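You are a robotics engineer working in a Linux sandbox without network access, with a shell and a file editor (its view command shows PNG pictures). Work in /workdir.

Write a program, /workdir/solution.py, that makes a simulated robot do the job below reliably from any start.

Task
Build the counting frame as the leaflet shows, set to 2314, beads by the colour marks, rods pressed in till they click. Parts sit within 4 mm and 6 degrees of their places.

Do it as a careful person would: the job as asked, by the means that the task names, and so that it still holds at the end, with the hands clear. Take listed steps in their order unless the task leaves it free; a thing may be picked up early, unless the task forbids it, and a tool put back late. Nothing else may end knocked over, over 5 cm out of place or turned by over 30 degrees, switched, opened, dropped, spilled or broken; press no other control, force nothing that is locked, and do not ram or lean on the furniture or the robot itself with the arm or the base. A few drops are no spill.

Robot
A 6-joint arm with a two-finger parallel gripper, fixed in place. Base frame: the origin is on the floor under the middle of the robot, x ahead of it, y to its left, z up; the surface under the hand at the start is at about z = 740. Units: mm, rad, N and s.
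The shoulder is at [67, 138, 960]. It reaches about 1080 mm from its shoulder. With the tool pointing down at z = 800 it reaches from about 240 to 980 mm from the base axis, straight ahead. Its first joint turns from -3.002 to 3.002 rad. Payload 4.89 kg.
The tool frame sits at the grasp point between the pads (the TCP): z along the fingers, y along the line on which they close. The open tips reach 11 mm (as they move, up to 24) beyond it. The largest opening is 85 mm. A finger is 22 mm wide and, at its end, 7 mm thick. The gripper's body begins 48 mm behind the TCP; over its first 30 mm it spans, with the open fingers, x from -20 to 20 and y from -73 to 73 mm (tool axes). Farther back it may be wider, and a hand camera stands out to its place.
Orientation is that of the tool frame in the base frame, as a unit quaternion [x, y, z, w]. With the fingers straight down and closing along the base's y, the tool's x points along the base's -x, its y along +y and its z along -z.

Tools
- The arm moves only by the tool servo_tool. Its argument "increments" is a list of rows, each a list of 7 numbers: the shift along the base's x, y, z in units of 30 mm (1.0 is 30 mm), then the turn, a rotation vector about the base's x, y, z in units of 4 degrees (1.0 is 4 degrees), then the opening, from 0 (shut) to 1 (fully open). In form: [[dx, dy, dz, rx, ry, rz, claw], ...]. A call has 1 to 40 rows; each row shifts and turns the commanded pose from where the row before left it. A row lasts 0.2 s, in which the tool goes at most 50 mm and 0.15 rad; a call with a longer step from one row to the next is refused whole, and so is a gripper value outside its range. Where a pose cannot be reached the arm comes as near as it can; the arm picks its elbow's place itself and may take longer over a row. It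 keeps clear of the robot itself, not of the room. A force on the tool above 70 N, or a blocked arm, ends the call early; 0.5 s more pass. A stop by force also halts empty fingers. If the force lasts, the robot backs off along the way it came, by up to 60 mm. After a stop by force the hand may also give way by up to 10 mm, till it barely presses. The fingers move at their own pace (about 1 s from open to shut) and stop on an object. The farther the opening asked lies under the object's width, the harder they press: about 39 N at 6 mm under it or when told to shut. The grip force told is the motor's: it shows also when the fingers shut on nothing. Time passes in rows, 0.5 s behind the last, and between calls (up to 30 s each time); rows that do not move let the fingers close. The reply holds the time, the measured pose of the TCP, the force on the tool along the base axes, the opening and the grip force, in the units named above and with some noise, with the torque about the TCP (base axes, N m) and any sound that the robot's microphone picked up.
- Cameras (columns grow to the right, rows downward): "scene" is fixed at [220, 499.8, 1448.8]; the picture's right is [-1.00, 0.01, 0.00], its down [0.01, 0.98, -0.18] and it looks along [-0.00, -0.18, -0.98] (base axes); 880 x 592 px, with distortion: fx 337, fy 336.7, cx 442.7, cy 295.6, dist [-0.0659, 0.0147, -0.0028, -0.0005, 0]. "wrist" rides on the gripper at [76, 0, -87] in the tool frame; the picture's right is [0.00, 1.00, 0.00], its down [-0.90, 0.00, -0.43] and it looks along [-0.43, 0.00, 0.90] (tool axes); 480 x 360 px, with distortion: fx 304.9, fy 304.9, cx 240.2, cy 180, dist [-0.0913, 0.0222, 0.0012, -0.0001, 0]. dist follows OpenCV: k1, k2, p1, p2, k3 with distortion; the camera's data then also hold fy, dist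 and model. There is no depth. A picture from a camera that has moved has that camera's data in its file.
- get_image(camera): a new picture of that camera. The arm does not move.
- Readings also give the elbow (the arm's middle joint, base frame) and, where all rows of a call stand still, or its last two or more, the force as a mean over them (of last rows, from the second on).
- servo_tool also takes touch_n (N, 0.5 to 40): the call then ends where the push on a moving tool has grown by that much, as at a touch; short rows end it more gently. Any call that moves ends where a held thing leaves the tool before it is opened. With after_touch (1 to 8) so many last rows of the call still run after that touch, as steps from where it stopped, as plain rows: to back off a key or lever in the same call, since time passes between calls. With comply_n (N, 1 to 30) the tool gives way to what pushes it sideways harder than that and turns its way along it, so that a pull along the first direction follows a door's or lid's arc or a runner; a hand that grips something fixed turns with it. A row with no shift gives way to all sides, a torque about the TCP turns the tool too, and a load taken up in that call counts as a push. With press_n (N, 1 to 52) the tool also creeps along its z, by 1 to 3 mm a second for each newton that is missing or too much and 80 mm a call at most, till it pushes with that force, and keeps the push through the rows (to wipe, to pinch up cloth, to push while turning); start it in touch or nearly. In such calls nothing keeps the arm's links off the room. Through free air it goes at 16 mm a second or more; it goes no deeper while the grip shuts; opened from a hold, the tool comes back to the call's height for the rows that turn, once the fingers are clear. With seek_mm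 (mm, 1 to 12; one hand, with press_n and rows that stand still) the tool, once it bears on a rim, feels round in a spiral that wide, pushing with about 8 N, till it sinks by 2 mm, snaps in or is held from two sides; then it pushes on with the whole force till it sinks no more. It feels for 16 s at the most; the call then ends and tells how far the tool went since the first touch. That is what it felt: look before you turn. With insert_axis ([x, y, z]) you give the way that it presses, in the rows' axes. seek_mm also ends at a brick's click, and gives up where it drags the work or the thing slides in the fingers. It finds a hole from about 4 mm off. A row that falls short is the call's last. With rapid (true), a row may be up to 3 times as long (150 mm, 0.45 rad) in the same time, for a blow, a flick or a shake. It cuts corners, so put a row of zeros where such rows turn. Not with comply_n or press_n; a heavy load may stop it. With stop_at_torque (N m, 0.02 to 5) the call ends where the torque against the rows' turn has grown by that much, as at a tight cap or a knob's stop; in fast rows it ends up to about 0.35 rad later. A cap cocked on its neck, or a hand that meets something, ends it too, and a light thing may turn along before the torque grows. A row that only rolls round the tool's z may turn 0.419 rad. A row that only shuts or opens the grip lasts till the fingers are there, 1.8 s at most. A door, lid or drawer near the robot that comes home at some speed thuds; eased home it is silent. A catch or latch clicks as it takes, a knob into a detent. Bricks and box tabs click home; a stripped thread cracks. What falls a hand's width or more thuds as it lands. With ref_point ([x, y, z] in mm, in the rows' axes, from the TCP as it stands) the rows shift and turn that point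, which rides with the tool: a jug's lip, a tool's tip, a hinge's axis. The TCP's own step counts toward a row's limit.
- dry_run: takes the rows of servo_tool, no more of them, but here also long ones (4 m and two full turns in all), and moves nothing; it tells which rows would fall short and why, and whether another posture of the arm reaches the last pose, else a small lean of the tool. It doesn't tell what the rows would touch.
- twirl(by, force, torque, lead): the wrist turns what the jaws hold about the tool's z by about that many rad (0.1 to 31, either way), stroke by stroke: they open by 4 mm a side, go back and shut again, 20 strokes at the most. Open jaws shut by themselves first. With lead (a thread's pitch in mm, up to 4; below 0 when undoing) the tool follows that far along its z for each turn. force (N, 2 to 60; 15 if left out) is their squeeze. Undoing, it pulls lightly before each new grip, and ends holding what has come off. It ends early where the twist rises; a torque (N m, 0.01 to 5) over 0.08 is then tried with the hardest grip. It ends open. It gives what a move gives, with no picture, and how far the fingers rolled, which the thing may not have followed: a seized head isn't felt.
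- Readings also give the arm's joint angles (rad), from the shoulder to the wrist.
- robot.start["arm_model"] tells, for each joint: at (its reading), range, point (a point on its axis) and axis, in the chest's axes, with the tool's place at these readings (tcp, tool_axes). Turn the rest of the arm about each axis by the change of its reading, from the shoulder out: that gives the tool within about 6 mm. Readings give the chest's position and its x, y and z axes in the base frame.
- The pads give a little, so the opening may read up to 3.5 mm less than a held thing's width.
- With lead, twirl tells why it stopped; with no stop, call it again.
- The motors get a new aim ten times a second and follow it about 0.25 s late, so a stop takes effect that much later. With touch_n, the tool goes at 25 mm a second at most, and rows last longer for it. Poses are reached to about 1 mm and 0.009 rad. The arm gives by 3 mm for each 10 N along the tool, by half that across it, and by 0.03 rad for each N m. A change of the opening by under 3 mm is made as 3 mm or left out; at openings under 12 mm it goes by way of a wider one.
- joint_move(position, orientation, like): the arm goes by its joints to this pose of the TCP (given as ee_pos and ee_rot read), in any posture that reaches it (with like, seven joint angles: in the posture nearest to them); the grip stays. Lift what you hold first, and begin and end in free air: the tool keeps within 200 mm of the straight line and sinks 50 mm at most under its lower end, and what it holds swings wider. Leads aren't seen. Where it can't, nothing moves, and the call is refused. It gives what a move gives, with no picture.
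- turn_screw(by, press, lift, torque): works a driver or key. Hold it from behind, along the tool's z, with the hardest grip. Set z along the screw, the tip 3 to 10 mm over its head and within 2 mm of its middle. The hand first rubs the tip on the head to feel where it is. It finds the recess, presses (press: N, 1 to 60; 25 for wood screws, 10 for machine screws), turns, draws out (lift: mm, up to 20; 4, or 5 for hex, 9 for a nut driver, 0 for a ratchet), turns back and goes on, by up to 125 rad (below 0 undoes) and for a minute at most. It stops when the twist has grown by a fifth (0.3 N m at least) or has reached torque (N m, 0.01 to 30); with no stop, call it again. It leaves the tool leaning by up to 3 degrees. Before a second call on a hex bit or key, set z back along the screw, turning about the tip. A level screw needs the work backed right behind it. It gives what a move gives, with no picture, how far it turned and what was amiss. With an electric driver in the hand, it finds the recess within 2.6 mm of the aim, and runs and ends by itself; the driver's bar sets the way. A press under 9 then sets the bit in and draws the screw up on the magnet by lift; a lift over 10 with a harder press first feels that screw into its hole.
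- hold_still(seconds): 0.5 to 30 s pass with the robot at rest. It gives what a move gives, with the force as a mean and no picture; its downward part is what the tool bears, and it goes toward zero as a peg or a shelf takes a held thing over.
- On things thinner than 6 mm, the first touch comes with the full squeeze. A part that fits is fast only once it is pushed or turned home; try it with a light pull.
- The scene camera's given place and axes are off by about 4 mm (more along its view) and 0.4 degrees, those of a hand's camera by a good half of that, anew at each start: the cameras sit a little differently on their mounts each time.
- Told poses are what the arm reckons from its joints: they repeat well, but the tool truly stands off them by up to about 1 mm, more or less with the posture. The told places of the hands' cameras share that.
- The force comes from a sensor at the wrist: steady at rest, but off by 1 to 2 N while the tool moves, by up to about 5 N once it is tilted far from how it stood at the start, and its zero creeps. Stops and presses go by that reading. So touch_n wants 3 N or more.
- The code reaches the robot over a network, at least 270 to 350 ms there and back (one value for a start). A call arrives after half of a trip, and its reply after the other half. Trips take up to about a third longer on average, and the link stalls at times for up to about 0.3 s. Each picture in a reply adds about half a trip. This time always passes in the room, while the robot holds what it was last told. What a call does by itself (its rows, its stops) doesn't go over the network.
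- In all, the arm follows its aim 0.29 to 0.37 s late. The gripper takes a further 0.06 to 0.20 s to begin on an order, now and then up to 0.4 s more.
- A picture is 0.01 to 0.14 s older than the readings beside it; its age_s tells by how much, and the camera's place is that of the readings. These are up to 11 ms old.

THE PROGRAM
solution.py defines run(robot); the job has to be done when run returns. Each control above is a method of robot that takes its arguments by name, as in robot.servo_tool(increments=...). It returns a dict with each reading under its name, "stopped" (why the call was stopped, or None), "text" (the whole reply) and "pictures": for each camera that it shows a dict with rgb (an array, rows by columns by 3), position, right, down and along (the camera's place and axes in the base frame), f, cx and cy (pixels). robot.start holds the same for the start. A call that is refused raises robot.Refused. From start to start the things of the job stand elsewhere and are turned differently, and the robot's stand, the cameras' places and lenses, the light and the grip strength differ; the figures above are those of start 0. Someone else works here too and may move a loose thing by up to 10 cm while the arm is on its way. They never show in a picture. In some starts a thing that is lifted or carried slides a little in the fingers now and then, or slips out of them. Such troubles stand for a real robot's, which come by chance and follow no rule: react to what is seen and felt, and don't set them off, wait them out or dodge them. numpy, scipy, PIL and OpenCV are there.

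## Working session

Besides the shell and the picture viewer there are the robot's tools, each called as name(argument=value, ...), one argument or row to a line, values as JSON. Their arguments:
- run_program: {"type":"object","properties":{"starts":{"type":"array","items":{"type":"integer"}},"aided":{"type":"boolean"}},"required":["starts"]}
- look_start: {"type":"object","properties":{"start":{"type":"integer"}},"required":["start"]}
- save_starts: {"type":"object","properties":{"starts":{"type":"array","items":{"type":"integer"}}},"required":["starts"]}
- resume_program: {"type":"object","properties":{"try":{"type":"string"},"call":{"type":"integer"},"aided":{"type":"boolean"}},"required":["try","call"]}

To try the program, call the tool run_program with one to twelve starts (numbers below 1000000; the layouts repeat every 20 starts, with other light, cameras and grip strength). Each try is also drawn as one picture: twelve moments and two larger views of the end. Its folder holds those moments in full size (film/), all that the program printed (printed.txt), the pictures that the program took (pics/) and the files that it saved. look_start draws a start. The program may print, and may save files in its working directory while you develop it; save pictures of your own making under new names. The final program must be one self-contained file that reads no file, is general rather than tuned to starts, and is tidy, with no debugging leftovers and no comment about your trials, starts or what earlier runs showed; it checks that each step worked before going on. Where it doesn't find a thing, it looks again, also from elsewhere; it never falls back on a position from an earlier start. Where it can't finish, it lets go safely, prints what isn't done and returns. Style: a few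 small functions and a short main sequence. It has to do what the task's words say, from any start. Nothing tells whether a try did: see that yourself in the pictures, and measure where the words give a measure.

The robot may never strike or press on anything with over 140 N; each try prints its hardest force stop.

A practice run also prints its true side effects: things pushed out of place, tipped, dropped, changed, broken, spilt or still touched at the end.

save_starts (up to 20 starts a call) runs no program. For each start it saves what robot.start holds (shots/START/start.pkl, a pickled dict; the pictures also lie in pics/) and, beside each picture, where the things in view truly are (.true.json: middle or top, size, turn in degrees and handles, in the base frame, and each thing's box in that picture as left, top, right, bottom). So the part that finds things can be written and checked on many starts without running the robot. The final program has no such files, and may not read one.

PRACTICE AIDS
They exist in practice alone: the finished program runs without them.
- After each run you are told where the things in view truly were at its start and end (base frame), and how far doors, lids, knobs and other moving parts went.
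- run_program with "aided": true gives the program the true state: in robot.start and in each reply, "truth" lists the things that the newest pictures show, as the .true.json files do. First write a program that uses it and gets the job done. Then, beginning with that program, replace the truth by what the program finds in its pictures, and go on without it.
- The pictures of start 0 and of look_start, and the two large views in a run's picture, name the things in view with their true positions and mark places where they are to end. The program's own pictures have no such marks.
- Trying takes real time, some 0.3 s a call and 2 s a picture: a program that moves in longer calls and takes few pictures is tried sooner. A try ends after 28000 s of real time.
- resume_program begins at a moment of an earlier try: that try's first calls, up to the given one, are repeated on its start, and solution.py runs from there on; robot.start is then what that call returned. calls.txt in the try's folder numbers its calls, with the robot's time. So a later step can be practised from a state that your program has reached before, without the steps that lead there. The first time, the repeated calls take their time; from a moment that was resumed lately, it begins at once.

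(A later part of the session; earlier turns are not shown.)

```bash
cd /workdir; cat src/a_head.py src/b_view.py src/c_hand.py
```

```text
"""Build the counting frame: four rods, the beads for 2314, then the top bar.

Every part is measured by fitting its outline to the wrist camera's picture: where it lies, and
again in the fingers before it is fitted. Poses are 4 x 4 matrices; units are mm, degrees and N.
"""
import copy
import itertools
import re

import cv2
import numpy as np
from scipy.spatial.transform import Rotation

BEADS = {"red": 2, "yellow": 3, "green": 1, "blue": 4}      # thousands, hundreds, tens, ones
HOLES = {"red": -93.0, "yellow": -31.0, "green": 31.0, "blue": 93.0}    # along the base
TABLE_Z, BOARD_HEIGHT, BASE_HEIGHT, HOLDER_HEIGHT = 740.0, 8.0, 32.0, 30.0
MARK_Y = -34.0
ROD_LENGTH, HOLE_DEPTH, BAR_HOLE_DEPTH, BEAD_HEIGHT = 130.0, 20.0, 11.0, 18.0
ROD_TOP = ROD_LENGTH - HOLE_DEPTH                           # above the base's top
BOARD_Z = TABLE_Z + BOARD_HEIGHT
BASE_Z = BOARD_Z + BASE_HEIGHT
ATTEMPTS = 8
SHOULDER_AXIS, CAMERA_IN_TOOL = (60.0, 0.0, 960.0), (75.7, 0.0, -86.7)
APPROACH, MOST_SKEW, STAGE_Y = 50.0, 15, -85.0
GRIPS = {"rod": (8, 12, 30.0), "bead": (33, 41, 52.0), "bar": (21, 27, 44.0)}
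LOOSE_SPREAD = {"rod": (1.5, 1.5, 0.3, 0.1, 0.1, 0), "bead": (5, 5, 5, 8, 8, 0), "bar": (5, 5, 2, 0, 1, 2)}
SLIDES = {"rod": [(0, 0), (6, 0), (12, 0), (18, 0), (0, 6), (0, -6)], "bead": [(0, 0), (5, 0), (0, 20), (0, -20)], "bar": [(0, 0), (5, 0), (0, 5), (0, -5)]}
ENOUGH = {"rod": 0.2, "bead": 0.6, "bar": 0.6}
SURVEYS = (((-250, -110), (0, -110), (250, -110)),
           ((360, -30), (130, 0), (-130, 0), (-360, -60), (-250, -260), (0, -260), (250, -260)))
PLAN_STEP = 2.0                                             # grid of a picture laid flat
UP = np.array([0.0, 0.0, 1.0])

# Shades of each material as log(red / green), log(green / blue) under white light.
SHADES = {
    "grey": [(0.0, 0.0)],
    "wood": [(0.16, 0.29), (0.19, 0.36), (0.21, 0.46)],
    "brown": [(0.27, 0.26), (0.33, 0.35)],
    "red": [(0.92, 0.05), (0.45, 0.02)],
    "yellow": [(0.20, 1.10), (0.17, 0.74)],
    "green": [(-0.65, 0.17), (-0.33, 0.08)],
    "blue": [(-0.38, -0.62), (-0.20, -0.33)],
}


class Retry(Exception):
    """An attempt failed, and another may succeed."""


class Dropped(Retry):
    """The held part has left the fingers."""


class GiveUp(Exception):
    """A step could not be done."""


# ---------------------------------------------------------------- poses and shapes

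def unit(vector):
    return vector / np.maximum(np.linalg.norm(vector, axis=-1, keepdims=True), 1e-9)


def pose(position=(0, 0, 0), turn=(0, 0, 0)):
    """A pose from a position and a rotation vector."""
    result = np.eye(4)
    result[:3, :3] = Rotation.from_rotvec(turn, degrees=True).as_matrix()
    result[:3, 3] = position
    return result


def placed(at, position):
    """The same orientation at another position."""
    result = at.copy()
    result[:3, 3] = position
    return result


def inverse(at):
    return np.linalg.inv(at)


def distance(a, b):
    return np.linalg.norm(a[:3, 3] - b[:3, 3])


def raised(at, height):
    return pose(UP * height) @ at


def transform(at, points):
    return np.asarray(points, float) @ at[:3, :3].T + at[:3, 3]


def heading(vector):
    return np.degrees(np.arctan2(vector[1], vector[0]))


def angle(a, b):
    return np.degrees(np.arccos(np.clip(unit(a) @ unit(b), -1, 1)))


def wrapped(degrees):
    return (degrees + 180) % 360 - 180


def box(x, y, z):
    return np.array(list(itertools.product(x, y, z)), float)


def rings(*radius_and_height):
    turn = np.linspace(0, 2 * np.pi, 48, endpoint=False)
    return np.array([(r * np.cos(t), r * np.sin(t), z) for r, z in radius_and_height for t in turn])


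# A shape is a list of convex point sets, each with the name of what shows inside its outline.
MARKS = [(box((x - 25, x + 25), (MARK_Y - 9, MARK_Y + 9), (0,)), c) for c, x in HOLES.items()]
BASE = MARKS + [(rings((5.3, 0)) + (x, 0, 0), "hole") for x in HOLES.values()]
HOLDER = [(box((-45, 45), (-45, 45), (-HOLDER_HEIGHT, 0)), "brown")]
HOLDER_TOP = [(box((-45, 45), (-45, 45), (0,)), "brown")]
ROD = [(rings((3.8, -65), (5, -63.8), (5, 63.8), (3.8, 65)), "wood")]
BAR = [(box((-112, 112), (-12, 12), (-9, 9)), "wood")]
BEAD = {c: [(rings((15, -9), (18.85, -5), (18.85, 5), (15, 9)), c), (rings((6, 7.5)), "bore")] for c in BEADS}
SHAPES = {"rod": ROD, **BEAD, "bar": BAR}
BASE_BLOCK = box((-137, 137), (-49, 49), (-BASE_HEIGHT, 0))


# ---------------------------------------------------------------- pictures

def white_of(rgb):
    """The colour of the brightest nearly neutral things in a picture."""
    pixels = cv2.blur(rgb, (5, 5)).reshape(-1, 3)[::7] + 1.0
    neutral = pixels[(pixels.max(1) < 1.35 * pixels.min(1)) & (pixels.max(1) < 250)]
    pixels = neutral if len(neutral) > 100 else pixels
    return np.median(pixels[pixels.sum(1) >= np.percentile(pixels.sum(1), 75)], axis=0)


def sample(image, pixels):
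    flat = np.clip(pixels, -9, 9999).astype(np.float32).reshape(pixels.shape[0], -1, 2)
    values = cv2.remap(image, flat, None, cv2.INTER_LINEAR, borderMode=cv2.BORDER_CONSTANT)
    return values.reshape(pixels.shape[:-1] + image.shape[2:])


class View:
    """A picture, its camera, and how much each pixel looks like each material."""

    def __init__(self, picture, middle, extent=420, cast=None, mount=np.eye(4), drift=0.0):
        axes = np.array([picture["right"], picture["down"], picture["along"]]).T
        self.middle, self.extent, self.grids = middle, extent, {}
        self.told = pose(picture["position"] - drift, Rotation.from_matrix(axes).as_rotvec(degrees=True))
        self.camera = self.told @ mount
        self.focal = np.array([picture["f"], picture.get("fy", picture["f"])])
        self.centre = np.array([picture["cx"], picture["cy"]])
        self.dist = np.array(picture.get("dist", np.zeros(5)), float)
        white = white_of(picture["rgb"])
        self.cast = white / white[1] if cast is None else cast
        rgb = (picture["rgb"] / (self.cast * white[1])).astype(np.float32)
        self.rgb = cv2.GaussianBlur(rgb, (0, 0), 0.7)
        log = np.log(cv2.GaussianBlur(rgb, (0, 0), 1.0) + 0.015)
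        a, b = log[..., 0] - log[..., 1], log[..., 1] - log[..., 2]
        far = {name: np.min([np.hypot(a - p, b - q) for p, q in shades], axis=0)
               for name, shades in SHADES.items()}
        weight = {name: np.exp(-d / 0.04) for name, d in far.items()}
        total = sum(weight.values()) + 1e-30
        self.like = {name: w / total for name, w in weight.items()}
        self.like["thing"] = np.clip(1 - 2 * self.like["grey"], 0, 1)
        self.like["hole"] = -1.5 * log.mean(2)
        self.like["bore"] = -1.2 * np.log(np.ptp(self.rgb, axis=2) + 0.03)
        self.clear = np.zeros(a.shape, np.float32)
        self.clear[3:-3, 3:-3] = 1

    def plane(self, points):
        local = (points - self.camera[:3, 3]) @ self.camera[:3, :3]
        return np.clip(local[..., :2] / np.maximum(local[..., 2:], 1.0), -3, 3)

    def project(self, points):
        x, y = np.moveaxis(self.plane(points), -1, 0)
        k1, k2, p1, p2, k3 = self.dist
        r = np.minimum(x * x + y * y, 3.0)
        gain = 1 + r * (k1 + r * (k2 + r * k3))
        return np.stack([x * gain + 2 * p1 * x * y + p2 * (r + 2 * x * x),
                         y * gain + 2 * p2 * x * y + p1 * (r + 2 * y * y)], -1) * self.focal + self.centre

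    def without(self, *solids):
        """The same view, less what these convex point sets cover."""
        other = copy.copy(self)
        other.clear = self.clear.copy()
        for points in solids:
            cv2.fillConvexPoly(other.clear, cv2.convexHull(self.project(points).astype(np.int32)), 0)
        return other

    def shows(self, name, points):
        """How much the picture looks like a material at those of these points that are in sight."""
        pixels = self.project(points)
        clear = sample(self.clear, pixels)
        return (sample(self.like[name], pixels) * clear).sum() / max(clear.sum(), 0.5)

    def plan(self, name, z):
        """Where a material shows, laid flat at height z: a grid of points and a mask on it."""
        if z not in self.grids:
            ticks = np.arange(-self.extent, self.extent, PLAN_STEP)
            x, y = np.meshgrid(ticks + self.middle[0], ticks + self.middle[1])
            points = np.stack([x, y, np.full_like(x, z)], -1)
            self.grids[z] = points, self.project(points)
        points, pixels = self.grids[z]
        return points, (sample(self.like[name] * self.clear, pixels) > 0.5).astype(np.uint8)

    def edges(self, name, pixels, normals, reach):
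        """Along each normal: how far out the material ends, and whether such an edge shows."""
        steps = np.arange(-reach - 2.5, reach + 2.6, 0.5)
        line = pixels[:, None] + steps[:, None] * normals[:, None]
        side = normals[:, None, ::-1] * (1, -1)
        rgb, like = (sum(sample(image, line + s * side) for s in (-1, 0, 1)) / 3
                     for image in (self.rgb, self.like[name]))
        change = rgb[:, 2:] - rgb[:, :-2]
        slope = np.linalg.norm(change - 0.6 * change.mean(2, keepdims=True), axis=2)
        drop = np.clip(like[:, :-10] - like[:, 10:], 0, 1)
        score = slope[:, 4:-4] * drop * np.exp(-0.5 * (steps[5:-5] / reach) ** 2)
        rows, best = np.arange(len(pixels)), score.argmax(1)
        window = best[:, None] + 4 + np.arange(-3, 4)
        peak = slope[rows[:, None], window]
        peak = np.maximum(peak - 0.6 * peak.max(1, keepdims=True), 0) + 1e-9
        offset = (steps[1:-1][window] * peak).sum(1) / peak.sum(1)
        return offset, drop[rows, best] > 0.3


def match(view, shape, at, reach):
    """Pair points of a shape's outline with edges in the picture.

    Gives the points (shape's axes), the edges' pixels, their normals, and which were found."""
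    parts = []
    for points, name in shape:
        world = transform(at, points)
        ring = cv2.convexHull(view.plane(world).astype(np.float32), returnPoints=False).ravel()
        ring = np.append(ring, ring[0])
        run = np.append(0, np.cumsum(np.linalg.norm(np.diff(view.plane(world[ring]), axis=0), axis=1)))
        marks = np.linspace(0, run[-1], int(np.clip(run[-1] * view.focal[0] / 2, 16, 400)), endpoint=False)
        own, ahead = (np.stack([np.interp(marks + d, run, c) for c in points[ring].T], 1)
                      for d in (run[-1] * 1e-3, run[-1] * 1.1e-3))
        pixels = view.project(transform(at, own))
        normals = unit(view.project(transform(at, ahead)) - pixels)[:, ::-1] * (1, -1)
        offset, found = view.edges(name, pixels, normals, reach)
        seen = sample(view.clear, pixels) > 0.9
        parts.append([p[seen] for p in (own, pixels + offset[:, None] * normals, normals, found)])
    return [np.concatenate(p) for p in zip(*parts)]


def misses(view, at, points, pixels, normals):
    return ((view.project(transform(at, points)) - pixels) * normals).sum(1)


def solve(residuals, start, spread, scale):
    """Robust least squares, with each unknown expected within its spread of zero."""
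    x, prior = np.array(start, float), 1 / np.square(np.maximum(spread, 1e-4))
    for _ in range(4):
        r = residuals(x)
        slopes = np.array([(residuals(x + 1e-3 * e) - r) / 1e-3 for e in np.eye(len(x))])
        weighted = slopes / (1 + (r / scale) ** 2) ** 2
        x -= np.linalg.solve(weighted @ slopes.T + np.diag(prior), weighted @ r + prior * x)
    return x


def fit(view, shape, guess, spread, reach=8.0):
    """Move a shape onto its edges. Gives its pose and the share of its outline that agrees.

    spread: how far it may lie from the guess, along and about the guess's own axes."""
    x = np.zeros(6)
    for r in (reach, reach, max(reach / 2, 3), 3, 2, 2):
        *pairs, found = match(view, shape, guess @ pose(x[:3], x[3:]), r)
        if found.sum() < 10:
            return guess, 0.0
        pairs = [p[found] for p in pairs]
        x = solve(lambda d: misses(view, guess @ pose(d[:3], d[3:]), *pairs), x, spread, r * 0.7)
    at = guess @ pose(x[:3], x[3:])
    return at, (np.abs(misses(view, at, *pairs)) < 1.2).sum() / len(found)


def calibrate(views, frame):
    """Find how the wrist camera truly sits on its mount, from views of the resting base."""
    matches = []
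    for view in views:
        at, share = fit(view, BASE, frame, (5, 5, 5, 1, 1, 1), 10)
        *pairs, found = match(view, BASE, at, 2)
        if share > 0.5:
            matches.append((view, [p[found] for p in pairs]))
    if len(matches) < 3:
        return None

    def residuals(x):
        for view, _ in matches:
            view.camera = view.told @ pose(x[:3], x[3:6])
        return np.concatenate([misses(v, frame @ pose(x[6:9], x[9:]), *pairs) for v, pairs in matches])

    x = np.zeros(12)
    for scale in (20, 5, 2):
        x = solve(residuals, x, (0.5, 0.5, 0.5, 0.1, 0.1, 0.1, 20, 20, 20, 0, 0, 5), scale)
    return pose(x[:3], x[3:6]), frame @ pose(x[6:9], x[9:]), np.median(np.abs(residuals(x)))


# ---------------------------------------------------------------- the arm

def hand(point, yaw, pitch=0.0):
    """The tool at a point, fingers down, facing yaw, with its tip leaning that way by pitch."""
    return pose(point, UP * yaw) @ pose(turn=(0, 180 - pitch, 0))


def backed(at, length):
    return at @ pose((0, 0, -length))


def tip_depth(opening):
    """How far the fingertips reach beyond the TCP."""
    return np.interp(opening, (10, 24, 37, 50, 60, 85), (24.5, 24.1, 23, 21.1, 19, 11))


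def fingers(opening):
    """The pads and their links as convex point sets in the tool's axes."""
    half, tip = opening / 2, tip_depth(opening)
    pad = np.vstack([box((-11.5, 11.5), (half, half + 8), (tip + 0.5,)),
                     box((-11.5, 11.5), (half, half + 16), (tip - 38,))])
    link = np.vstack([box((-9, 9), (half, half + 20), (tip - 36,)), box((-17, 17), (13, 70), (-60,))])
    return [part * (1, side, 1) for part in (pad, link) for side in (-1, 1)]


def reachable(at):
    """Whether upper arm and forearm reach this pose of the tool with some bend left."""
    wrist = backed(at, 242)[:3, 3] - SHOULDER_AXIS
    out = np.sqrt(max(wrist[:2] @ wrist[:2] - 134 ** 2, 1))
    bearing = np.arctan2(wrist[1], wrist[0]) - np.arctan2(134, out)
    lean = np.arctan2(at[:2, 2] @ (np.cos(bearing), np.sin(bearing)), -at[2, 2])
    return np.hypot(out - 100 * np.cos(lean), wrist[2] - 100 * np.sin(lean)) < 800


def within_reach(at):
    """The same place, with the tool leaning outward as far as the arm needs."""
    side = unit(np.cross(at[:3, 3], UP))
    leaning = (placed(pose(turn=side * lean) @ at, at[:3, 3]) for lean in range(0, 46, 2))
    return next(filter(reachable, leaning), at)


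def rows_between(start, goal, step):
    """Increments along a straight line, turning by way of the middle of the wrist's range."""
    neutral = Rotation.from_matrix(hand(goal[:3, 3], heading(goal[:3, 3]))[:3, :3])
    a, b = ((Rotation.from_matrix(at[:3, :3]) * neutral.inv()).as_rotvec() for at in (start, goal))
    count = int(max(distance(start, goal) / step, np.linalg.norm(b - a) / 0.12)) + 1
    turns = Rotation.from_rotvec(np.linspace(a, b, count + 1))
    shifts = np.tile((goal - start)[:3, 3] / count, (count, 1))
    return np.hstack([shifts / 30, (turns[1:] * turns[:-1].inv()).as_rotvec(degrees=True) / 4])


class Arm:
    """The arm with its gripper and wrist camera."""

    def __init__(self, robot):
        self.robot = robot
        self.opening = min(robot.start["width"], 85.0)
        self.held = None                        # pose of the held part in the tool's axes
        self.clicked = False
        self.cast, self.mount, self.drift = None, np.eye(4), np.zeros(3)
        self.note(robot.start)

    def note(self, reply):
        self.tool = pose(reply["ee_pos"], Rotation.from_quat(reply["ee_rot"]).as_rotvec(degrees=True))
        self.width, self.force = reply["width"], np.array(reply["force"])
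        self.clicked |= bool(re.search("heard.*(snap|click)", reply["text"]))

    def send(self, rows, **options):
        """Run rows; tells whether they were stopped."""
        increments = [[*map(float, row), self.opening / 85] for row in rows]
        reply = self.robot.servo_tool(increments=increments, **options)
        self.note(reply)
        if self.held is not None and (self.width < 4 or "left the tool" in reply["text"]):
            self.held = None
            raise Dropped("the part slipped out of the fingers")
        return bool(reply["stopped"])

    def move(self, goal, step=35.0, **options):
        rows = rows_between(self.tool, goal, step)
        return any(self.send(rows[first:first + 40], **options) for first in range(0, len(rows), 40))

    def settle(self, goal):
        """Come down to a pose in short moves, each correcting what the last one left."""
        for height in (8, 4, 2, 0):
            self.move(raised(goal, height), 20)
            if height < 8 and np.linalg.norm((self.tool - goal)[:2, 3]) < 0.35:
                break

    def feel(self, goal, step=4.0, force=4.0):
        """Go slowly until something is touched; gives the length of the way that is left."""
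        self.move(goal, step, touch_n=force)
        return distance(self.tool, goal)

    def press(self, force):
        self.send(np.zeros((6, 6)), press_n=force)

    def grip(self, opening):
        self.held, self.opening = None, opening
        self.send(np.zeros((2, 6)))

    def travel(self, goal, hang=30.0):
        """Go up, over the rods, and down; hang is how far things reach below the TCP."""
        height = BASE_Z + ROD_TOP + 25 + hang
        for at in (self.tool, goal):
            if at[2, 3] < height - 3:
                self.move(within_reach(raised(at, height - at[2, 3])))
        self.move(within_reach(goal))

    def look(self):
        picture = self.robot.get_image(camera="wrist")["pictures"]["wrist"]
        view = View(picture, self.tool[:3, 3], 420, self.cast, self.mount, self.drift)
        return view.without(*(transform(self.tool, part) for part in fingers(self.width)))
```

```bash
cd /workdir; cat src/d_find.py src/e_grasp.py src/f_work.py src/g_job.py
```

```text
# ---------------------------------------------------------------- finding the parts

def disc(radius):
    size = 2 * int(radius / PLAN_STEP) + 1
    return cv2.getStructuringElement(cv2.MORPH_ELLIPSE, (size, size))


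def outlines(mask, gap):
    """The outer outlines in a mask, with gaps of this width bridged."""
    closed = cv2.morphologyEx(mask, cv2.MORPH_CLOSE, disc(gap / 2))
    return cv2.findContours(closed, cv2.RETR_EXTERNAL, cv2.CHAIN_APPROX_NONE)[0]


def patches(view, name, z, gap=0):
    """Each patch of a material at height z: its pose (x along it), its length and its width."""
    points, mask = view.plan(name, z)
    for outline in outlines(mask, gap):
        centre, (a, b), turn = cv2.minAreaRect(outline)
        at = pose(points[0, 0] + np.append(centre, 0) * PLAN_STEP, UP * (turn + 90 * (b > a)))
        yield at, (max(a, b) + 1) * PLAN_STEP, (min(a, b) + 1) * PLAN_STEP


def best_fit(view, shape, guesses, spread, enough=0.85, reach=8.0):
    """Try guesses until one fits well; gives the best pose and its share."""
    best = None, -1.0
    for guess in guesses:
        at, share = fit(view, shape, guess, spread, reach)
        if share > best[1] + 0.04:
            best = at, share
        if best[1] > enough:
            break
    return best


def distinct(poses, apart):
    kept = []
    for at in poses:
        if all(distance(at, other) > apart for other in kept):
            kept.append(at)
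    return kept


def find_frames(view):
    """Likely poses of the base, the best first, from pairs of its colour marks."""
    marks = [(x, at[:3, 3]) for colour, x in HOLES.items()
             for at, length, width in patches(view, colour, BASE_Z) if 25 < length < 75 and width < 45]
    scored = []
    for (x, p), (x2, p2) in itertools.combinations(marks, 2):
        if x2 > x and abs(np.linalg.norm(p2 - p) - (x2 - x)) < 15:
            at = pose((p + p2) / 2, UP * heading(p2 - p)) @ pose((-(x + x2) / 2, -MARK_Y, 0))
            score = sum(view.shows(c, transform(at, box((h - 15, h, h + 15), (MARK_Y,), (0,))))
                        for c, h in HOLES.items())
            wood = view.shows("wood", transform(at, box((-120, -62, 0, 62, 120), (-12, 10, 30), (0,))))
            scored.append((score * wood, at))
    return distinct([at for score, at in sorted(scored, key=lambda s: -s[0]) if score > 0.8], 30)


def find_beads(view, colour):
    points, mask = view.plan(colour, BOARD_Z + 9)
    filled = cv2.drawContours(np.zeros_like(mask), outlines(mask, 5), -1, 1, cv2.FILLED)
    depth = cv2.GaussianBlur(cv2.distanceTransform(filled, cv2.DIST_L2, 5), (0, 0), 1) * PLAN_STEP
    peaks = (depth == cv2.dilate(depth, disc(14))) & (depth > 6) & (depth < 30)
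    beads = []
    for at in distinct([pose(p) for p in points[peaks]], 14):
        tipped = [at @ pose(UP * 10, 90 * np.array([np.cos(t), np.sin(t), 0])) for t in np.radians((0, 45, 90, 135))]
        bead, share = best_fit(view, BEAD[colour], [at] + tipped, (10, 10, 8, 12, 12, 0), 0.7)
        if share > 0.62 and TABLE_Z - 10 < bead[2, 3] < BASE_Z + 35:
            beads.append(bead)
    return distinct(beads, 15)


def find_holders(view):
    for at, length, width in patches(view, "brown", BOARD_Z + HOLDER_HEIGHT, 16):
        if width > 70 and length < 150:
            guesses = [at @ pose(turn=UP * turn) for turn in (0, 20, -20, 45)]
            holder, share = max((best_fit(view, shape, guesses, (10, 10, 1, 0, 0, 10), 0.7, 14)
                                 for shape in (HOLDER_TOP, HOLDER)), key=lambda result: result[1])
            if share > 0.5:
                yield holder


def find_standing_rods(view):
    rods = []
    for holder in find_holders(view):
        for slot in box((-26, 26), (-26, 26), (43,)):
            at = holder @ pose(slot)
            if min(view.shows("wood", transform(at, box((0,), (0,), (z, z + 4, z + 8)))) for z in (-38, 0, 52)) > 0.5:
                rod, share = fit(view, ROD, at, (1, 1, 1, 0.5, 0.5, 0), 4)
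                if share > 0.4:
                    rods.append(rod)
    return rods


def find_lying_rods(view):
    rods = []
    for at, length, width in patches(view, "wood", BOARD_Z + 5):
        if 100 < length < 160 and width < 20:
            rod, share = fit(view, ROD, at @ pose(turn=(0, 90, 0)), (5, 5, 10, 5, 5, 0))
            if share > 0.6:
                rods.append(rod)
    return rods


def find_bars(view):
    bars = []
    for at, length, width in patches(view, "wood", BOARD_Z + 9):
        if 190 < length < 270 and 15 < width < 50:
            bar, share = fit(view, BAR, at, (10, 10, 3, 0, 2, 5))
            if share > 0.6:
                bars.append(bar)
    return bars


def count_beads(view, frame, colour):
    """How many beads are on a rod, by how high their colour reaches behind it."""
    hole = transform(frame, (HOLES[colour], 0, 0))
    behind = pose(hole, UP * heading(hole - view.camera[:3, 3]))
    tops = [transform(behind, box((10,), (-9, 9), (BEAD_HEIGHT * n,))) for n in range(1, 6)]
    return sum(view.shows(colour, top) > 0.5 for top in tops)


# ---------------------------------------------------------------- choosing a grasp

def settled(bead, view):
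    """A bead's pose with its z upward; one that lies flat is put level on what it lies on.

    Gloss on its rim makes a bead seem smaller, so a little lower, than it is."""
    if bead[2, 2] < 0:
        bead = bead @ pose(turn=(180, 0, 0))
    if angle(bead[:3, 2], UP) > 6:
        return bead
    gaps = np.array([TABLE_Z, BOARD_Z, BASE_Z]) + BEAD_HEIGHT / 2 - bead[2, 3]
    gap = next((gap for gap in gaps if -2 < gap < 10), 0)
    sight = view.camera[:3, 3] - bead[:3, 3]
    return pose(bead[:3, 3] + sight * gap / sight[2], UP * heading(bead[:3, 0]))


def pinch(part, width, skew):
    """The tool on a bead or the bar, as low as the fingertips can go, pitched by skew."""
    edge = np.clip(11 * np.tan(np.radians(skew)), -11, 11)
    lift = 1.5 + (11 - abs(edge)) * abs(np.sin(np.radians(skew)))
    return part @ hand((0, 0, lift - BEAD_HEIGHT / 2), 0, skew) @ pose((-edge, 0, -tip_depth(width)))


def bead_grasps(bead):
    """Ways to take a bead: its pose turned to the hand, the tool's pose, and a cost."""
    tilt, slope = angle(bead[:3, 2], UP), heading(bead[:3, 2])
    sides = [(slope, tilt), (slope + 180, -tilt)] if tilt > 6 else [(yaw, 0) for yaw in range(0, 360, 15)]
    for yaw, lean in sides:
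        part = pose(bead[:3, 3], UP * yaw) @ pose(turn=(0, lean, 0))
        if tilt > 55:
            yield part, backed(hand(bead[:3, 3], yaw), 12), 0
            continue
        for skew in range(-30, 31, 5):
            yield part, pinch(part, 37, skew), 0.2 * abs(skew) + 6 * (abs(skew) > MOST_SKEW)


def rod_grasps(rod):
    for yaw in range(0, 360, 15):
        part = pose(rod[:3, 3], UP * yaw)
        for skew in range(0, 16, 3):
            yield part, part @ hand((0, 0, ROD_LENGTH / 2 - 24), 0, skew), 0.2 * skew


def bar_grasps(bar):
    """The bar is taken off its middle, so that the camera sees its near end."""
    for part in (bar, bar @ pose(turn=UP * 180)):
        yield part, pinch(part @ pose((-40, 0, 0)), 24, 0), 0


def clutter(view):
    """Points on whatever shows on the table; broad things are taken to be tall as well."""
    points, mask = view.plan("thing", BOARD_Z + BEAD_HEIGHT)
    low, broad = (cv2.morphologyEx(mask, cv2.MORPH_OPEN, disc(r)) > 0 for r in (3, 30))
    return np.vstack([points[low][::3], points[broad][::7] + UP * 50])


def crowding(tool, opening, obstacles):
    """How far obstacles reach into the room that the hand needs on its way down to a pose."""
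    x, y, z = transform(inverse(tool), obstacles).T
    tip = tip_depth(opening)
    room = [(-11, 11, opening / 2 + 8, tip, 8), (-13, 13, opening / 2 + 26, tip - 34, 6),
            (-20, 20, 73, -48, 10), (-50, 100, 45, -66, 10)]
    gaps = [np.max([x0 - x, x - x1, abs(y) - wide, z - deep], axis=0).min(initial=99) - margin
            for x0, x1, wide, deep, margin in room]
    return -np.minimum(gaps, 0).sum()


def choose_grasp(grasps, opening, obstacles, facing, blocked):
    """The cheapest grasp that is in reach and has room; blocked ones are tried last."""
    def cost(grasp):
        _, tool, own = grasp
        yaw = heading(tool[:3, 1]) - 90
        tried = sum(distance(tool, b) < 25 and abs(tool[:3, 1] @ b[:3, 1]) > 0.8 for b in blocked)
        return own + 0.02 * abs(wrapped(yaw - facing)) + crowding(tool, opening, obstacles) + 12 * tried

    usable = [g for g in grasps if reachable(g[1]) and reachable(backed(g[1], APPROACH))
              and abs(wrapped(heading(g[1][:3, 1]) - 90 - heading(g[1][:3, 3]))) < 150]
    if not usable:
        raise Retry("the part is out of reach")
    return min(usable, key=cost)[:2]


# ---------------------------------------------------------------- the work on the table

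class Work:
    """What is known of the frame and of the loose parts, and the ways to find and fetch them."""

    def __init__(self, arm):
        self.arm, self.frame = arm, None
        self.stacks = {}                        # beads on each rod that stands
        self.leads = {kind: [] for kind in SHAPES}
        self.blocked = []

    @property
    def facing(self):
        return heading(self.frame[:3, 1])

    def at(self, x, y, z, turn=0.0):
        return self.frame @ pose((x, y, z), UP * (90 + turn))

    def view_from(self, x, y, z, turn=0.0, pitch=0.0):
        self.arm.travel(self.at(x, y, z, turn) @ hand((0, 0, 0), 0, pitch), self.hang)
        return self.arm.look()

    @property
    def hang(self):
        return 30.0 if self.arm.held is None else 30.0 + 2.1 * max(self.arm.held[2, 3] - 20, 0) + 40 * (self.arm.held[2, 3] > 32)

    def columns(self):
        """The rods that stand and the beads on them, as convex point sets."""
        solids = []
        for colour, count in self.stacks.items():
            hole = self.frame @ pose((HOLES[colour], 0, 0))
            solids.append(transform(hole, rings(*((7, z) for z in range(0, 111, 10)))))
            if count:
                solids.append(transform(hole, rings(*((21, z) for z in range(0, 18 * count + 1, 9)))))
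        return solids

    def track_frame(self, view):
        frame, share = fit(view.without(*self.columns()), BASE, self.frame, (4, 4, 0.1, 0, 0, 1))
        if share > 0.55:
            self.frame = frame
        return share > 0.55

    def find_frame(self, views):
        """Find the base in these views or from other places, and measure it from above."""
        start = placed(self.arm.tool, self.arm.tool[:3, 3] * (1, 1, 0) + UP * 1090)
        around = (self.look_from(hand(transform(pose(turn=UP * turn), start[:3, 3]), heading(start[:3, 3]) + turn))
                  for turn in (0, 25, 50, -25, -50))
        for view in itertools.chain(views, around):
            for self.frame in find_frames(view)[:2]:
                above = self.view_from(0, -20, 200)
                for self.frame in find_frames(above)[:1]:
                    if self.track_frame(above) and self.track_frame(above):
                        return above
        raise GiveUp("the base is nowhere to be seen")

    def look_from(self, at):
        self.arm.travel(at, self.hang)
        return self.arm.look()

    def calibrate(self):
        arm, views, offsets = self.arm, [], []
        for spot in ((0, 0, 170), (0, -40, 110, 0, 20), (0, 0, 90, 90), (0, 0, 80), (0, 0, 90, -90), (0, 30, 120, 0, -20)):
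            arm.move(within_reach(self.at(*spot[:4]) @ hand((0, 0, 0), 0, *spot[4:])))
            views.append(arm.look())
            offsets.append(views[-1].told[:3, 3] - transform(arm.tool, CAMERA_IN_TOOL))
        result = calibrate(views, self.frame)
        if result is None or result[2] > 0.45:
            raise Retry("the views of the base disagree")
        arm.mount, arm.drift = result[0], np.mean(offsets, axis=0)
        self.frame = pose(-arm.drift) @ result[1]

    def loose(self, view, kind):
        """The loose parts of a kind that a view shows around the frame."""
        view = view.without(*self.columns())
        if kind in BEADS:
            beads = find_beads(view.without(*(transform(self.frame, m) for m, _ in MARKS)), kind)
            parts = [settled(bead, view) for bead in beads]
        elif kind == "rod":
            parts = find_standing_rods(view)
        else:
            parts = find_bars(view.without(transform(self.frame, BASE_BLOCK)))
        return [at for at in parts if np.all(abs(transform(inverse(self.frame), at[:3, 3])[:2] - (0, -110)) < (560, 300))]

    def survey(self, spots):
        if self.arm.held is None:
            self.arm.opening = 85.0
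        found = {kind: [] for kind in SHAPES}
        for x, y in spots:
            view = self.view_from(x, y, 300)
            for kind in SHAPES:
                found[kind] += self.loose(view, kind)
        self.leads = {kind: sorted(distinct(parts, 22), key=lambda at: np.linalg.norm(at[:2, 3]))
                      for kind, parts in found.items()}

    def locate(self, kind):
        """Find a part of this kind and look at it from above: gives it, its like, and the view."""
        for spots in ((), *SURVEYS):
            if spots:
                self.survey(spots)
            leads = self.leads[kind]
            for _ in range(12):
                if not leads:
                    break
                lead = leads.pop(0)
                x, y, _ = transform(inverse(self.frame), lead[:3, 3])
                view = self.view_from(x, y - 25, 190)
                parts = sorted(self.loose(view, kind), key=lambda at: distance(at, lead))
                if parts:
                    leads[:] = distinct([parts[0]] + leads, 22)
                    if np.linalg.norm((parts[0] - lead)[:2, 3]) < 40:
                        return parts[0], parts[1:], view
        raise Retry("no such part is in sight")

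    def fetch(self, kind):
        """Grip a part, after a last look at it from close by."""
        arm, shape, (narrowest, widest, opening) = self.arm, SHAPES[kind], GRIPS.get(kind, GRIPS["bead"])
        part, others, view = self.locate(kind)
        own = transform(part, shape[0][0] * 1.0) 
        base = transform(self.frame, BASE_BLOCK)
        obstacles = np.vstack([clutter(view.without(base, transform(part, shape[0][0] + 2 * np.sign(shape[0][0])))),
                               transform(self.frame, box(range(-135, 136, 10), range(-47, 48, 10), (0,))),
                               *self.columns(), *(transform(at, shape[0][0]) for at in others)])
        obstacles = obstacles[obstacles[:, 2] > own[:, 2].min() + 4]
        grasps = {"rod": rod_grasps, "bar": bar_grasps}.get(kind, bead_grasps)(part)
        part, tool = choose_grasp(grasps, opening, obstacles, self.facing, self.blocked)
        held = inverse(tool) @ part
        arm.opening = opening
        arm.travel(backed(tool, APPROACH))
        view = arm.look()
        seen, share = fit(view, shape, part, LOOSE_SPREAD.get(kind, LOOSE_SPREAD["bead"]))
        if share < 0.4 or np.linalg.norm((seen - part)[:2, 3]) > 8:
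            raise Retry("the part has moved")
        tool = (settled(seen, view) if kind in BEADS else seen) @ inverse(held)
        left = arm.feel(tool, 5, 5)
        if left > (7 if any(distance(tool, other) < 25 for other in self.blocked) else 3):
            self.blocked.append(tool)
            arm.move(backed(tool, APPROACH))
            raise Retry("something is in the fingers' way")
        if left > 2:
            arm.move(backed(arm.tool, 3))
        arm.grip(0)
        if not 4 < arm.width < widest:
            arm.grip(opening)
            arm.move(backed(tool, APPROACH))
            raise Retry("the fingers missed the part")
        arm.held = held
        self.leads[kind].pop(0)
        arm.move(within_reach(raised(tool, 35)), 15)

    def measure(self, kind, spot):
        """Hold the part at a spot by the frame and measure both; tells whether the part fits its shape."""
        arm = self.arm
        view = self.look_from(spot @ inverse(arm.held))
        shape = [(transform(arm.held, points), name) for points, name in SHAPES[kind]]
        slides = [arm.tool @ pose((0, 0, drop), (0, turn, 0)) for drop, turn in SLIDES.get(kind, SLIDES["bead"])]
        tool, share = best_fit(view, shape, slides, (2, 0.5, 4, 0.7, 5, 0.5), 0.8)
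        if share > ENOUGH.get(kind, ENOUGH["bead"]):
            arm.held = inverse(arm.tool) @ tool @ arm.held
        if not self.track_frame(view.without(transform(tool, shape[0][0]))):
            self.find_frame([view])
            raise Retry("the base has moved")
        return share > ENOUGH.get(kind, ENOUGH["bead"])

    def lower(self, goal, gap, short):
        """Feel the held part down from gap above its goal, trying beside it where it meets a rim."""
        arm = self.arm
        for x, y in ((0, 0), (1.5, 0), (-1.5, 0), (0, 1.5), (0, -1.5), (3, 0), (-3, 0)):
            tool = goal @ pose((x, y, 0)) @ inverse(arm.held)
            arm.settle(raised(tool, gap))
            if arm.feel(tool, 3) < short or arm.feel(tool, 1.5, 9) < short:
                return
        arm.move(raised(tool, gap + 15))
        raise Retry("the part does not go in")

    def put_down(self, pitch=0.0):
        """Lay the held part on a free place in front of the base."""
        arm = self.arm
        things = clutter(self.view_from(0, -90, 260))[:, :2]
        spots = transform(self.frame, box(range(-240, 241, 15), range(-150, -79, 10), (-BASE_HEIGHT,)))
        spot = max(spots, key=lambda p: np.linalg.norm(things - p[:2], axis=1).min(initial=45) - 0.02 * np.linalg.norm(p))
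        tool = backed(hand(spot, self.facing, pitch), 20)
        arm.travel(raised(tool, self.hang + 15), self.hang)
        arm.feel(tool)
        arm.move(raised(arm.tool, 2))
        arm.grip(min(arm.width + 20, 85))
        arm.move(backed(arm.tool, APPROACH))
        return pose(spot)


# ---------------------------------------------------------------- the steps

def tap(work, x, height, force):
    """Press down on the frame with closed fingers; gives the height above the base that was met."""
    arm = work.arm
    tool = backed(work.at(x, 0, height, -90) @ hand((0, 0, 0), 0), tip_depth(0))
    arm.opening = 0.0
    arm.travel(raised(tool, 30))
    arm.settle(raised(tool, 22))
    met = None
    if arm.feel(raised(tool, -6), 2) > 1.5:
        arm.press(force)
        met = arm.tool[2, 3] - tip_depth(0) - work.frame[2, 3]
    arm.move(raised(tool, 30))
    return met


def set_rod(work, colour):
    arm, x = work.arm, HOLES[colour]
    if arm.held is None:
        work.fetch("rod")
    if not work.measure("rod", work.at(x, MARK_Y - 9, ROD_LENGTH / 2 + 22)):
        raise Retry("the rod cannot be made out in the fingers")
    arm.clicked = False
    work.lower(work.at(x, 0, ROD_TOP - ROD_LENGTH / 2 - 3), HOLE_DEPTH + 9, 12)
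    arm.press(16)
    arm.grip(GRIPS["rod"][2])
    arm.move(raised(arm.tool, 65))
    work.stacks[colour] = 0
    for force in (20, 30):
        if not arm.clicked:
            tap(work, x, ROD_TOP, force)


def count_stack(work, colour):
    work.arm.opening = 85.0
    view = work.view_from(HOLES[colour] / 2, -55, 185)
    if not work.track_frame(view):
        work.find_frame([view])
        raise Retry("the base has moved")
    work.stacks[colour] = count_beads(view, work.frame, colour)
    return work.stacks[colour]


def thread_bead(work, colour, number):
    arm, x = work.arm, HOLES[colour]
    turn = 90 * np.sign(x)
    if arm.held is None:
        work.fetch(colour)
    skew = angle(arm.held[:3, 2], -UP)
    if skew > MOST_SKEW + 5 or arm.width < 33 or not work.measure(colour, work.at(x, STAGE_Y, ROD_TOP + 30, turn)):
        work.leads[colour].insert(0, work.put_down(-35 if skew > 55 else 0))
        raise Retry("the bead sat crooked in the fingers")
    height = max(ROD_TOP - 57, BEAD_HEIGHT * (number - 0.5) + 3)
    work.lower(work.at(x, 0, height, turn), ROD_TOP + 15 - height, ROD_TOP - 15 - height)
    arm.grip(GRIPS["bead"][2])


def add_bead(work, colour, number):
    try:
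        thread_bead(work, colour, number)
    except Dropped:
        work.leads[colour].insert(0, placed(work.arm.tool, (*work.arm.tool[:2, 3], BOARD_Z)))
    if count_stack(work, colour) < number:
        raise Retry("the bead is not on its rod")


def set_bar(work):
    arm = work.arm
    if arm.held is None:
        work.fetch("bar")
    turn = 90 * np.sign(wrapped(heading(arm.tool[:3, 1]) - 90 - work.facing))
    if not work.measure("bar", work.at(0, STAGE_Y, ROD_TOP + 30, turn)):
        raise Retry("the bar cannot be made out in the fingers")
    seat = ROD_TOP - BAR_HOLE_DEPTH + 9
    work.lower(work.at(0, 0, seat - 2, turn), BAR_HOLE_DEPTH + 8, 6)
    arm.grip(GRIPS["bar"][2])
    arm.move(raised(arm.tool, 50))
    heights = [tap(work, x, seat + 9, 6) for x in (-78, 78)]
    if any(height is None or abs(height - seat - 9) > 3 for height in heights):
        raise Retry("the bar is not down on the rods")


def find_base(work):
    robot, arm = work.arm.robot, work.arm
    views = [View(picture, arm.tool[:3, 3], 800) for picture in robot.start["pictures"].values()]
    arm.cast = work.find_frame(views).cast
    work.calibrate()


def persevere(step, work, *arguments):
    for _ in range(ATTEMPTS):
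        try:
            return step(work, *arguments)
        except Retry as trouble:
            reason = trouble
    raise GiveUp(reason)


def run(robot):
    work = Work(Arm(robot))
    steps = [("finding the base", find_base)]
    steps += [(f"the {colour} rod", set_rod, colour) for colour in HOLES]
    steps += [(f"{colour} bead {n + 1}", add_bead, colour, n + 1) for colour in BEADS for n in range(BEADS[colour])]
    steps += [("the top bar", set_bar)]
    try:
        while steps:
            persevere(steps[0][1], work, *steps[0][2:])
            steps.pop(0)
    except GiveUp as reason:
        print(f"Stopped, as {reason}. Not done: {', '.join(step[0] for step in steps)}.")
        if work.arm.held is not None:
            work.put_down()
    if work.frame is not None:
        work.arm.travel(work.at(0, -140, 260) @ hand((0, 0, 0), 0))
```

```bash
cd /workdir; cat dev/dbg.py; echo ------; cat dev/drop.py; echo ------; cat dev/t12.py; echo -----; cat dev/u.py; echo -----; cat dev/t11.py; echo ----; cat dev/exp1.py; echo ---; cat dev/low.py
```

```text
# ======== development logging (not part of the final program)
import pickle, traceback, time as _time
np.set_printoptions(precision=2, suppress=True, linewidth=200)
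_LOG = open("log.txt", "w"); _S = {"n": 0, "o": None, "calls": 0, "ev": []}
def _log(*a): print(f"[{_S['calls']} {_S['o']['clock'] if _S['o'] else 0:.0f}]", *a, file=_LOG, flush=True)
def _rv(T): return Rotation.from_matrix(T[:3, :3]).as_rotvec(degrees=True)
def _p(T): return f"{T[:3, 3]} {_rv(T)}"
_SKIP = ('clock','ee_pos','ee_rot','force','wrist_torque','width','grip_force','joint angles','elbow','chest position','chest axes',"joints allow a turn about the tool's z of",'mean force')
class _Robot:
    def __init__(s, r): s.r = r; s.start = r.start; _S["o"] = r.start
    def __getattr__(s, n): return getattr(s.r, n)
    def servo_tool(s, **k):
        o = s.r.servo_tool(**k); _S["o"] = o; _S["calls"] += 1
        extra = [l for l in o['text'].split('\n') if l.split(':')[0] not in _SKIP]
        if extra or len(k) > 1: _log("   servo", {a: b for a, b in k.items() if a != "increments"}, np.array(o["ee_pos"]), "F", o["force"], "w", o["width"], str(extra)[:150])
        if "thud" in o["text"]: _S["ev"].append(f"thud@{_S['calls']}")
        return o
    def get_image(s, **k):
        _S["calls"] += 1; _S["pic"] = s.r.get_image(**k); return _S["pic"]
_look = Arm.look
def look(self):
    v = _look(self); _S["n"] += 1
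    pic = dict(_S["pic"]["pictures"]["wrist"]); del pic["rgb"]
    cv2.imwrite(f"v{_S['calls']:03d}.png", _S["pic"]["pictures"]["wrist"]["rgb"][..., ::-1])
    pickle.dump(dict(pic=pic, tool=self.tool, width=self.width, cast=self.cast, mount=self.mount, drift=self.drift, held=self.held, frame=_S["work"].frame, stacks=dict(_S["work"].stacks), truth=_S["pic"].get("truth")), open(f"v{_S['calls']:03d}.pkl", "wb"))
    return v
Arm.look = look
def _wrap(owner, name, show=lambda r, *a: ""):
    f = getattr(owner, name) if owner else globals()[name]
    def g(*a, **k):
        try: r = f(*a, **k)
        except (Retry, GiveUp) as e:
            _log(name, [x for x in a if isinstance(x, (str, int))], "RAISED", repr(e))
            if owner is None and name in _STEPS: _S["ev"].append(f"{name}{[x for x in a if isinstance(x, (str, int))]}@{_S['calls']}:{e}")
            raise
        _log(name, [x for x in a if isinstance(x, (str, int))], show(r, *a)); return r
    setattr(owner, name, g) if owner else globals().__setitem__(name, g)
_STEPS = ("set_rod", "add_bead", "set_bar", "find_base")
for _n in _STEPS: _wrap(None, _n)
_wrap(None, "tap", lambda r, *a: r)
_wrap(None, "calibrate", lambda r, *a: r and f"{_p(r[0])} {_p(r[1])} {r[2]:.2f}")
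_wrap(None, "count_stack", lambda r, *a: r)
_wrap(None, "choose_grasp", lambda r, g, o, obs, *a: f"part {_p(r[0])} yaw {heading(r[1][:3,1])-90:.0f} held {_p(inverse(r[1]) @ r[0] @ pose(turn=(0,180,0)))} crowd {crowding(r[1], o, obs):.1f}")
_wrap(Work, "survey", lambda r, w, *a: {k: [tuple(transform(inverse(w.frame), p[:3, 3]).round().astype(int).tolist()) for p in v] for k, v in w.leads.items()})
_wrap(Work, "fetch", lambda r, w, *a: w.arm.width)
_wrap(Work, "find_frame", lambda r, w, *a: _p(w.frame))
_wrap(Work, "put_down")
_wrap(Work, "measure", lambda r, w, *a: f"{r} held {_p(w.arm.held @ pose(turn=(0,180,0)))} frame {_p(w.frame)}")
_wrap(Arm, "settle", lambda r, a, g: f"err {(a.tool - g)[:3, 3]} {angle(a.tool[:3,2], g[:3,2]):.2f}")
_wrap(Arm, "feel", lambda r, a, g, *_: f"left {r:.1f} err {(a.tool - g)[:3, 3]}")
_fit = fit
def fit(*a, **k):
    r = _fit(*a, **k); c = traceback.extract_stack(limit=3)
    if c[1].name in ("fetch", "track_frame") or c[0].name == "measure": _log("   fit", c[1].name, f"share {r[1]:.2f} moved", _p(inverse(a[2]) @ r[0]))
    return r
_init = Work.__init__
def _winit(self, *a): _init(self, *a); _S["work"] = self
Work.__init__ = _winit
_run = run
def run(robot):
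    try: _run(_Robot(robot))
    except Exception: print(traceback.format_exc()[-700:])
    print("calls", _S["calls"], "t", _S["o"]["clock"], "events", _S["ev"])
------

# ======== development: let parts fall on purpose, to practise recovery
_DROP = {"rod": 0.5, "bead": 0.15, "bar": 0.6}; _PATH = {"rod": 520, "bead": 520, "bar": 300}; _MOST = {"rod": 3, "bead": 3, "bar": 1}
_D = {"left": None, "holding": False, "rng": None, "n": {}}
_servo = _Robot.servo_tool
def _dropping(s, **k):
    if _D["rng"] is None: _D["rng"] = np.random.default_rng(int(s.start["pictures"]["wrist"]["rgb"].sum()))
    rows = [list(r) for r in k["increments"]]
    if _D["left"] is not None and len(k) == 1 and rows[0][6] == 0:
        for i, r in enumerate(rows):
            _D["left"] -= 30 * np.linalg.norm(r[:3])
            if _D["left"] < 0:
                _D["left"] = None; _D["holding"] = False; w = _S["o"]["width"]
                rows = rows[:i] + [r[:6] + [min((w + 14) / 85, 1)] for r in rows[i:i + 3]]
                _servo(s, increments=rows); _S["ev"].append(f"DROP {_D['kind']}@{_S['calls']}"); _log("DROP", _D["kind"])
                return _servo(s, increments=[[0] * 7] * 2)
    o = _servo(s, **k)
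    holding = rows[-1][6] == 0 and o["width"] > 5
    if holding and not _D["holding"] and not np.any(rows):
        kind = _D["kind"] = "rod" if o["width"] < 13 else "bar" if o["width"] < 28 else "bead"
        if _D["rng"].random() < _DROP[kind] and _D["n"].get(kind, 0) < _MOST[kind]:
            _D["left"] = _D["rng"].uniform(40, _PATH[kind]); _D["n"][kind] = _D["n"].get(kind, 0) + 1
    if not holding: _D["left"] = None
    _D["holding"] = holding
    return o
_Robot.servo_tool = _dropping
------
exec(open('dev/u.py').read())
import re
def find_stick(view, length, width):
    grid = box(range(-300, 300, 5), range(-300, 300), (0,)).reshape(120, 600, 3)
    half, found = int(width / 2), []
    for turn in range(0, 180, 3):
        at = pose((*view.middle[:2], BOARD_Z + 20), UP * turn)
        pixels = view.project(transform(at, grid))
        wood, dark, clear = (sample(image, pixels) for image in (view.like["wood"], view.like["hole"], view.clear))
        dark = cv2.blur(dark, (1, 3))
        flank = cv2.dilate(dark, np.ones((1, 5)))
        core = cv2.blur(dark, (half, 1))
        sides = [np.maximum((np.roll(flank, s * (half + 1), 1) - core) / K, 1 - np.roll(wood, s * (half + 4), 1)) for s in (-1, 1)]
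        evidence = cv2.blur(wood * clear, (width - 3, 1)) * np.clip(np.minimum(*sides), 0, 1)
        score = cv2.blur(evidence, (1, length // 5))
        found.append((score.max(), at @ pose(grid.reshape(-1, 3)[score.argmax()])))
    return max(found, key=lambda f: f[0])
K=float(sys.argv[1]) if len(sys.argv)>1 else 0.15
def masked(v,d):
    w=Work.__new__(Work); w.frame=d['frame']; w.stacks=d['stacks']
    return v.without(*w.columns(),*[transform(r,rings((9,-65),(9,70))) for r in find_standing_rods(v)],transform(d["frame"],box((-137,137),(-50,-42),(-32,0))),transform(d["frame"],box((-700,700),(215,600),(-40,))),transform(d["frame"],box((-900,-480),(-300,600),(-40,))))
def one(s):
    out=[]
    run=f'010_start{s}'
    drops=[int(m.group(1)) for l in open(f'runs/{run}/log.txt') if (m:=re.match(r'\[(\d+) \d+\] DROP rod',l))]
    ns=sorted(int(f[-7:-4]) for f in glob.glob(f'runs/{run}/v*.png'))
    for n in [17,19,21]+[n for n in ns if n>drops[-1]][:3]:
        v,d=lv(run,n); v=masked(v,d); res=[]
        rods=[t for t in d['truth'] if t['name']=='wooden rod' and 20<t['tilt']<160]
        for k in range(5):
            sc,at=find_stick(v,130,10)
            cam=v.camera[:3,3]; e=(99,99)
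            for t in rods:
                c=np.array(t['centre']); p=cam+(c-cam)*(768-cam[2])/(c[2]-cam[2]); q=transform(inverse(at),p)
                if np.hypot(q[0]/5,q[1])<np.hypot(e[0]/5,e[1]): e=q[:2]
            ok=abs(e[1])<5 and abs(e[0])<60
            res.append(f"{sc:.2f}"+(f"({e[0]:.0f},{e[1]:.0f})" if ok else f"FALSE{transform(inverse(d['frame']),at[:3,3])[:2].round()}"))
            if not ok: break
            v=v.without(transform(at,box((-80,80),(-7,7),(0,))))
        out.append(f"{s} {n} lying {len(rods)} "+' '.join(res))
    return '\n'.join(out)
if __name__=='__main__':
    from multiprocessing import Pool
    t=time.time()
    for l in Pool(2).map(one,(1,3,4,5,7,8,11,12,13,16,18)): print(l)
    print(time.time()-t)
-----
exec(open('dev/t.py').read())
def lv(run,n):
    d=pickle.load(open(f'runs/{run}/v{n:03d}.pkl','rb')); pic=dict(d['pic']); pic['rgb']=cv2.imread(f'runs/{run}/v{n:03d}.png')[...,::-1].copy()
    v=View(pic,d['tool'][:3,3],420,d['cast'],d['mount'],d['drift'])
    return v.without(*[transform(d['tool'],p) for p in fingers(d['width'])]),d
def P(T): return f"{T[:3,3]} z{T[:3,2]}"
-----
exec(open('dev/u.py').read())
import json
def base_truth(s):
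    for k in (s,s%20,s%20+20,s%20+40):
        for c in ('scene','wrist'):
            j=json.load(open(f'shots/{k}/pics/000_{c}.true.json')); j=j if isinstance(j,list) else j.get('things',j)
            for t in j:
                if t['name']=='counting frame base': return np.array(t['centre'])
            for t in j:
                if t['name']=='top bar': return np.array(t['centre'])+(95.5,95.5,7)
def one(s):
    o=pickle.load(open(f'shots/{s}/start.pkl','rb')); b=base_truth(s); r=[]
    for c,p in o['pictures'].items():
        v=View(p,o['ee_pos'],800); fs=find_frames(v)
        r.append(f"{c} {[int(np.linalg.norm(f[:2,3]-b[:2])) for f in fs]}")
    return f"{s} tcp {np.array(o['ee_pos']).round()} yaw {heading(tool(o)[:3,1])-90:.0f} base {b[:2]} cam {np.array(o['pictures']['scene']['position']).round()} f {o['pictures']['scene']['f']:.0f} {r}"
if __name__=='__main__':
    from multiprocessing import Pool
    for l in Pool(6).map(one,[a+b for a in range(20) for b in (0,20,40)]): print(l)
----
_DROP.update(rod=0, bead=0, bar=0); _MOST.update(rod=9, bead=9, bar=9)
def _run(robot):
    work = Work(Arm(robot)); arm = work.arm
    persevere(find_base, work)
    def looks():
        arm.opening = 85.0
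        for x, y in ((-200, -40), (0, -60), (200, -40)): work.view_from(x, y, 260)
    def drop(kind, spot, length):
        try:
            work.fetch(kind)
            goal = spot @ inverse(arm.held)
            h = BASE_Z + ROD_TOP + 25 + work.hang
            _D["kind"] = kind; _D["left"] = _D["rng"].uniform(5, h - arm.tool[2, 3] + np.linalg.norm((goal - arm.tool)[:2, 3]) + (h - goal[2, 3]) * 0.8)
            arm.travel(goal, work.hang)
            print("not dropped"); arm.grip(85)
        except Retry as e: _log("exp", kind, repr(e))
    colours = list(HOLES); first = _D["rng"].integers(0, 2)
    for c in colours[:first]: persevere(set_rod, work, c)
    for c in colours[first:]:
        drop("rod", work.at(HOLES[c], MARK_Y - 9, ROD_LENGTH / 2 + 22), 0); looks()
    for _ in range(3):
        drop("bar", work.at(0, STAGE_Y, ROD_TOP + 30, 90), 0); arm.opening = 85.0; work.view_from(0, -120, 260)
    for c in ("red", "yellow", "green", "blue", "blue"):
        drop(c, work.at(HOLES[c], STAGE_Y, ROD_TOP + 30, 90 * np.sign(HOLES[c])), 0)
    looks()
---
import sys,re,glob
for d in sys.argv[1:]:
    out=[];cur=[];on=False
    for l in open(d+'/log.txt'):
        if '] measure' in l: cur=[];on=True
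        m=re.search(r'\] feel \[(\d*)\] left ([\d.]+)',l)
        if m and on: cur.append(m.group(2)+('!' if m.group(1) not in('2','3') else ''))
        if 'heard: snap' in l: cur.append('snap')
        m=re.search(r"\] (set_rod|add_bead|set_bar) \[(.*?)\]",l)
        if m:
            if len(cur)>1 or m.group(1)!='add_bead': out.append(m.group(1)[4:]+':'+' '.join(cur))
            cur=[];on=False
    print(d[5:],' | '.join(out))
```

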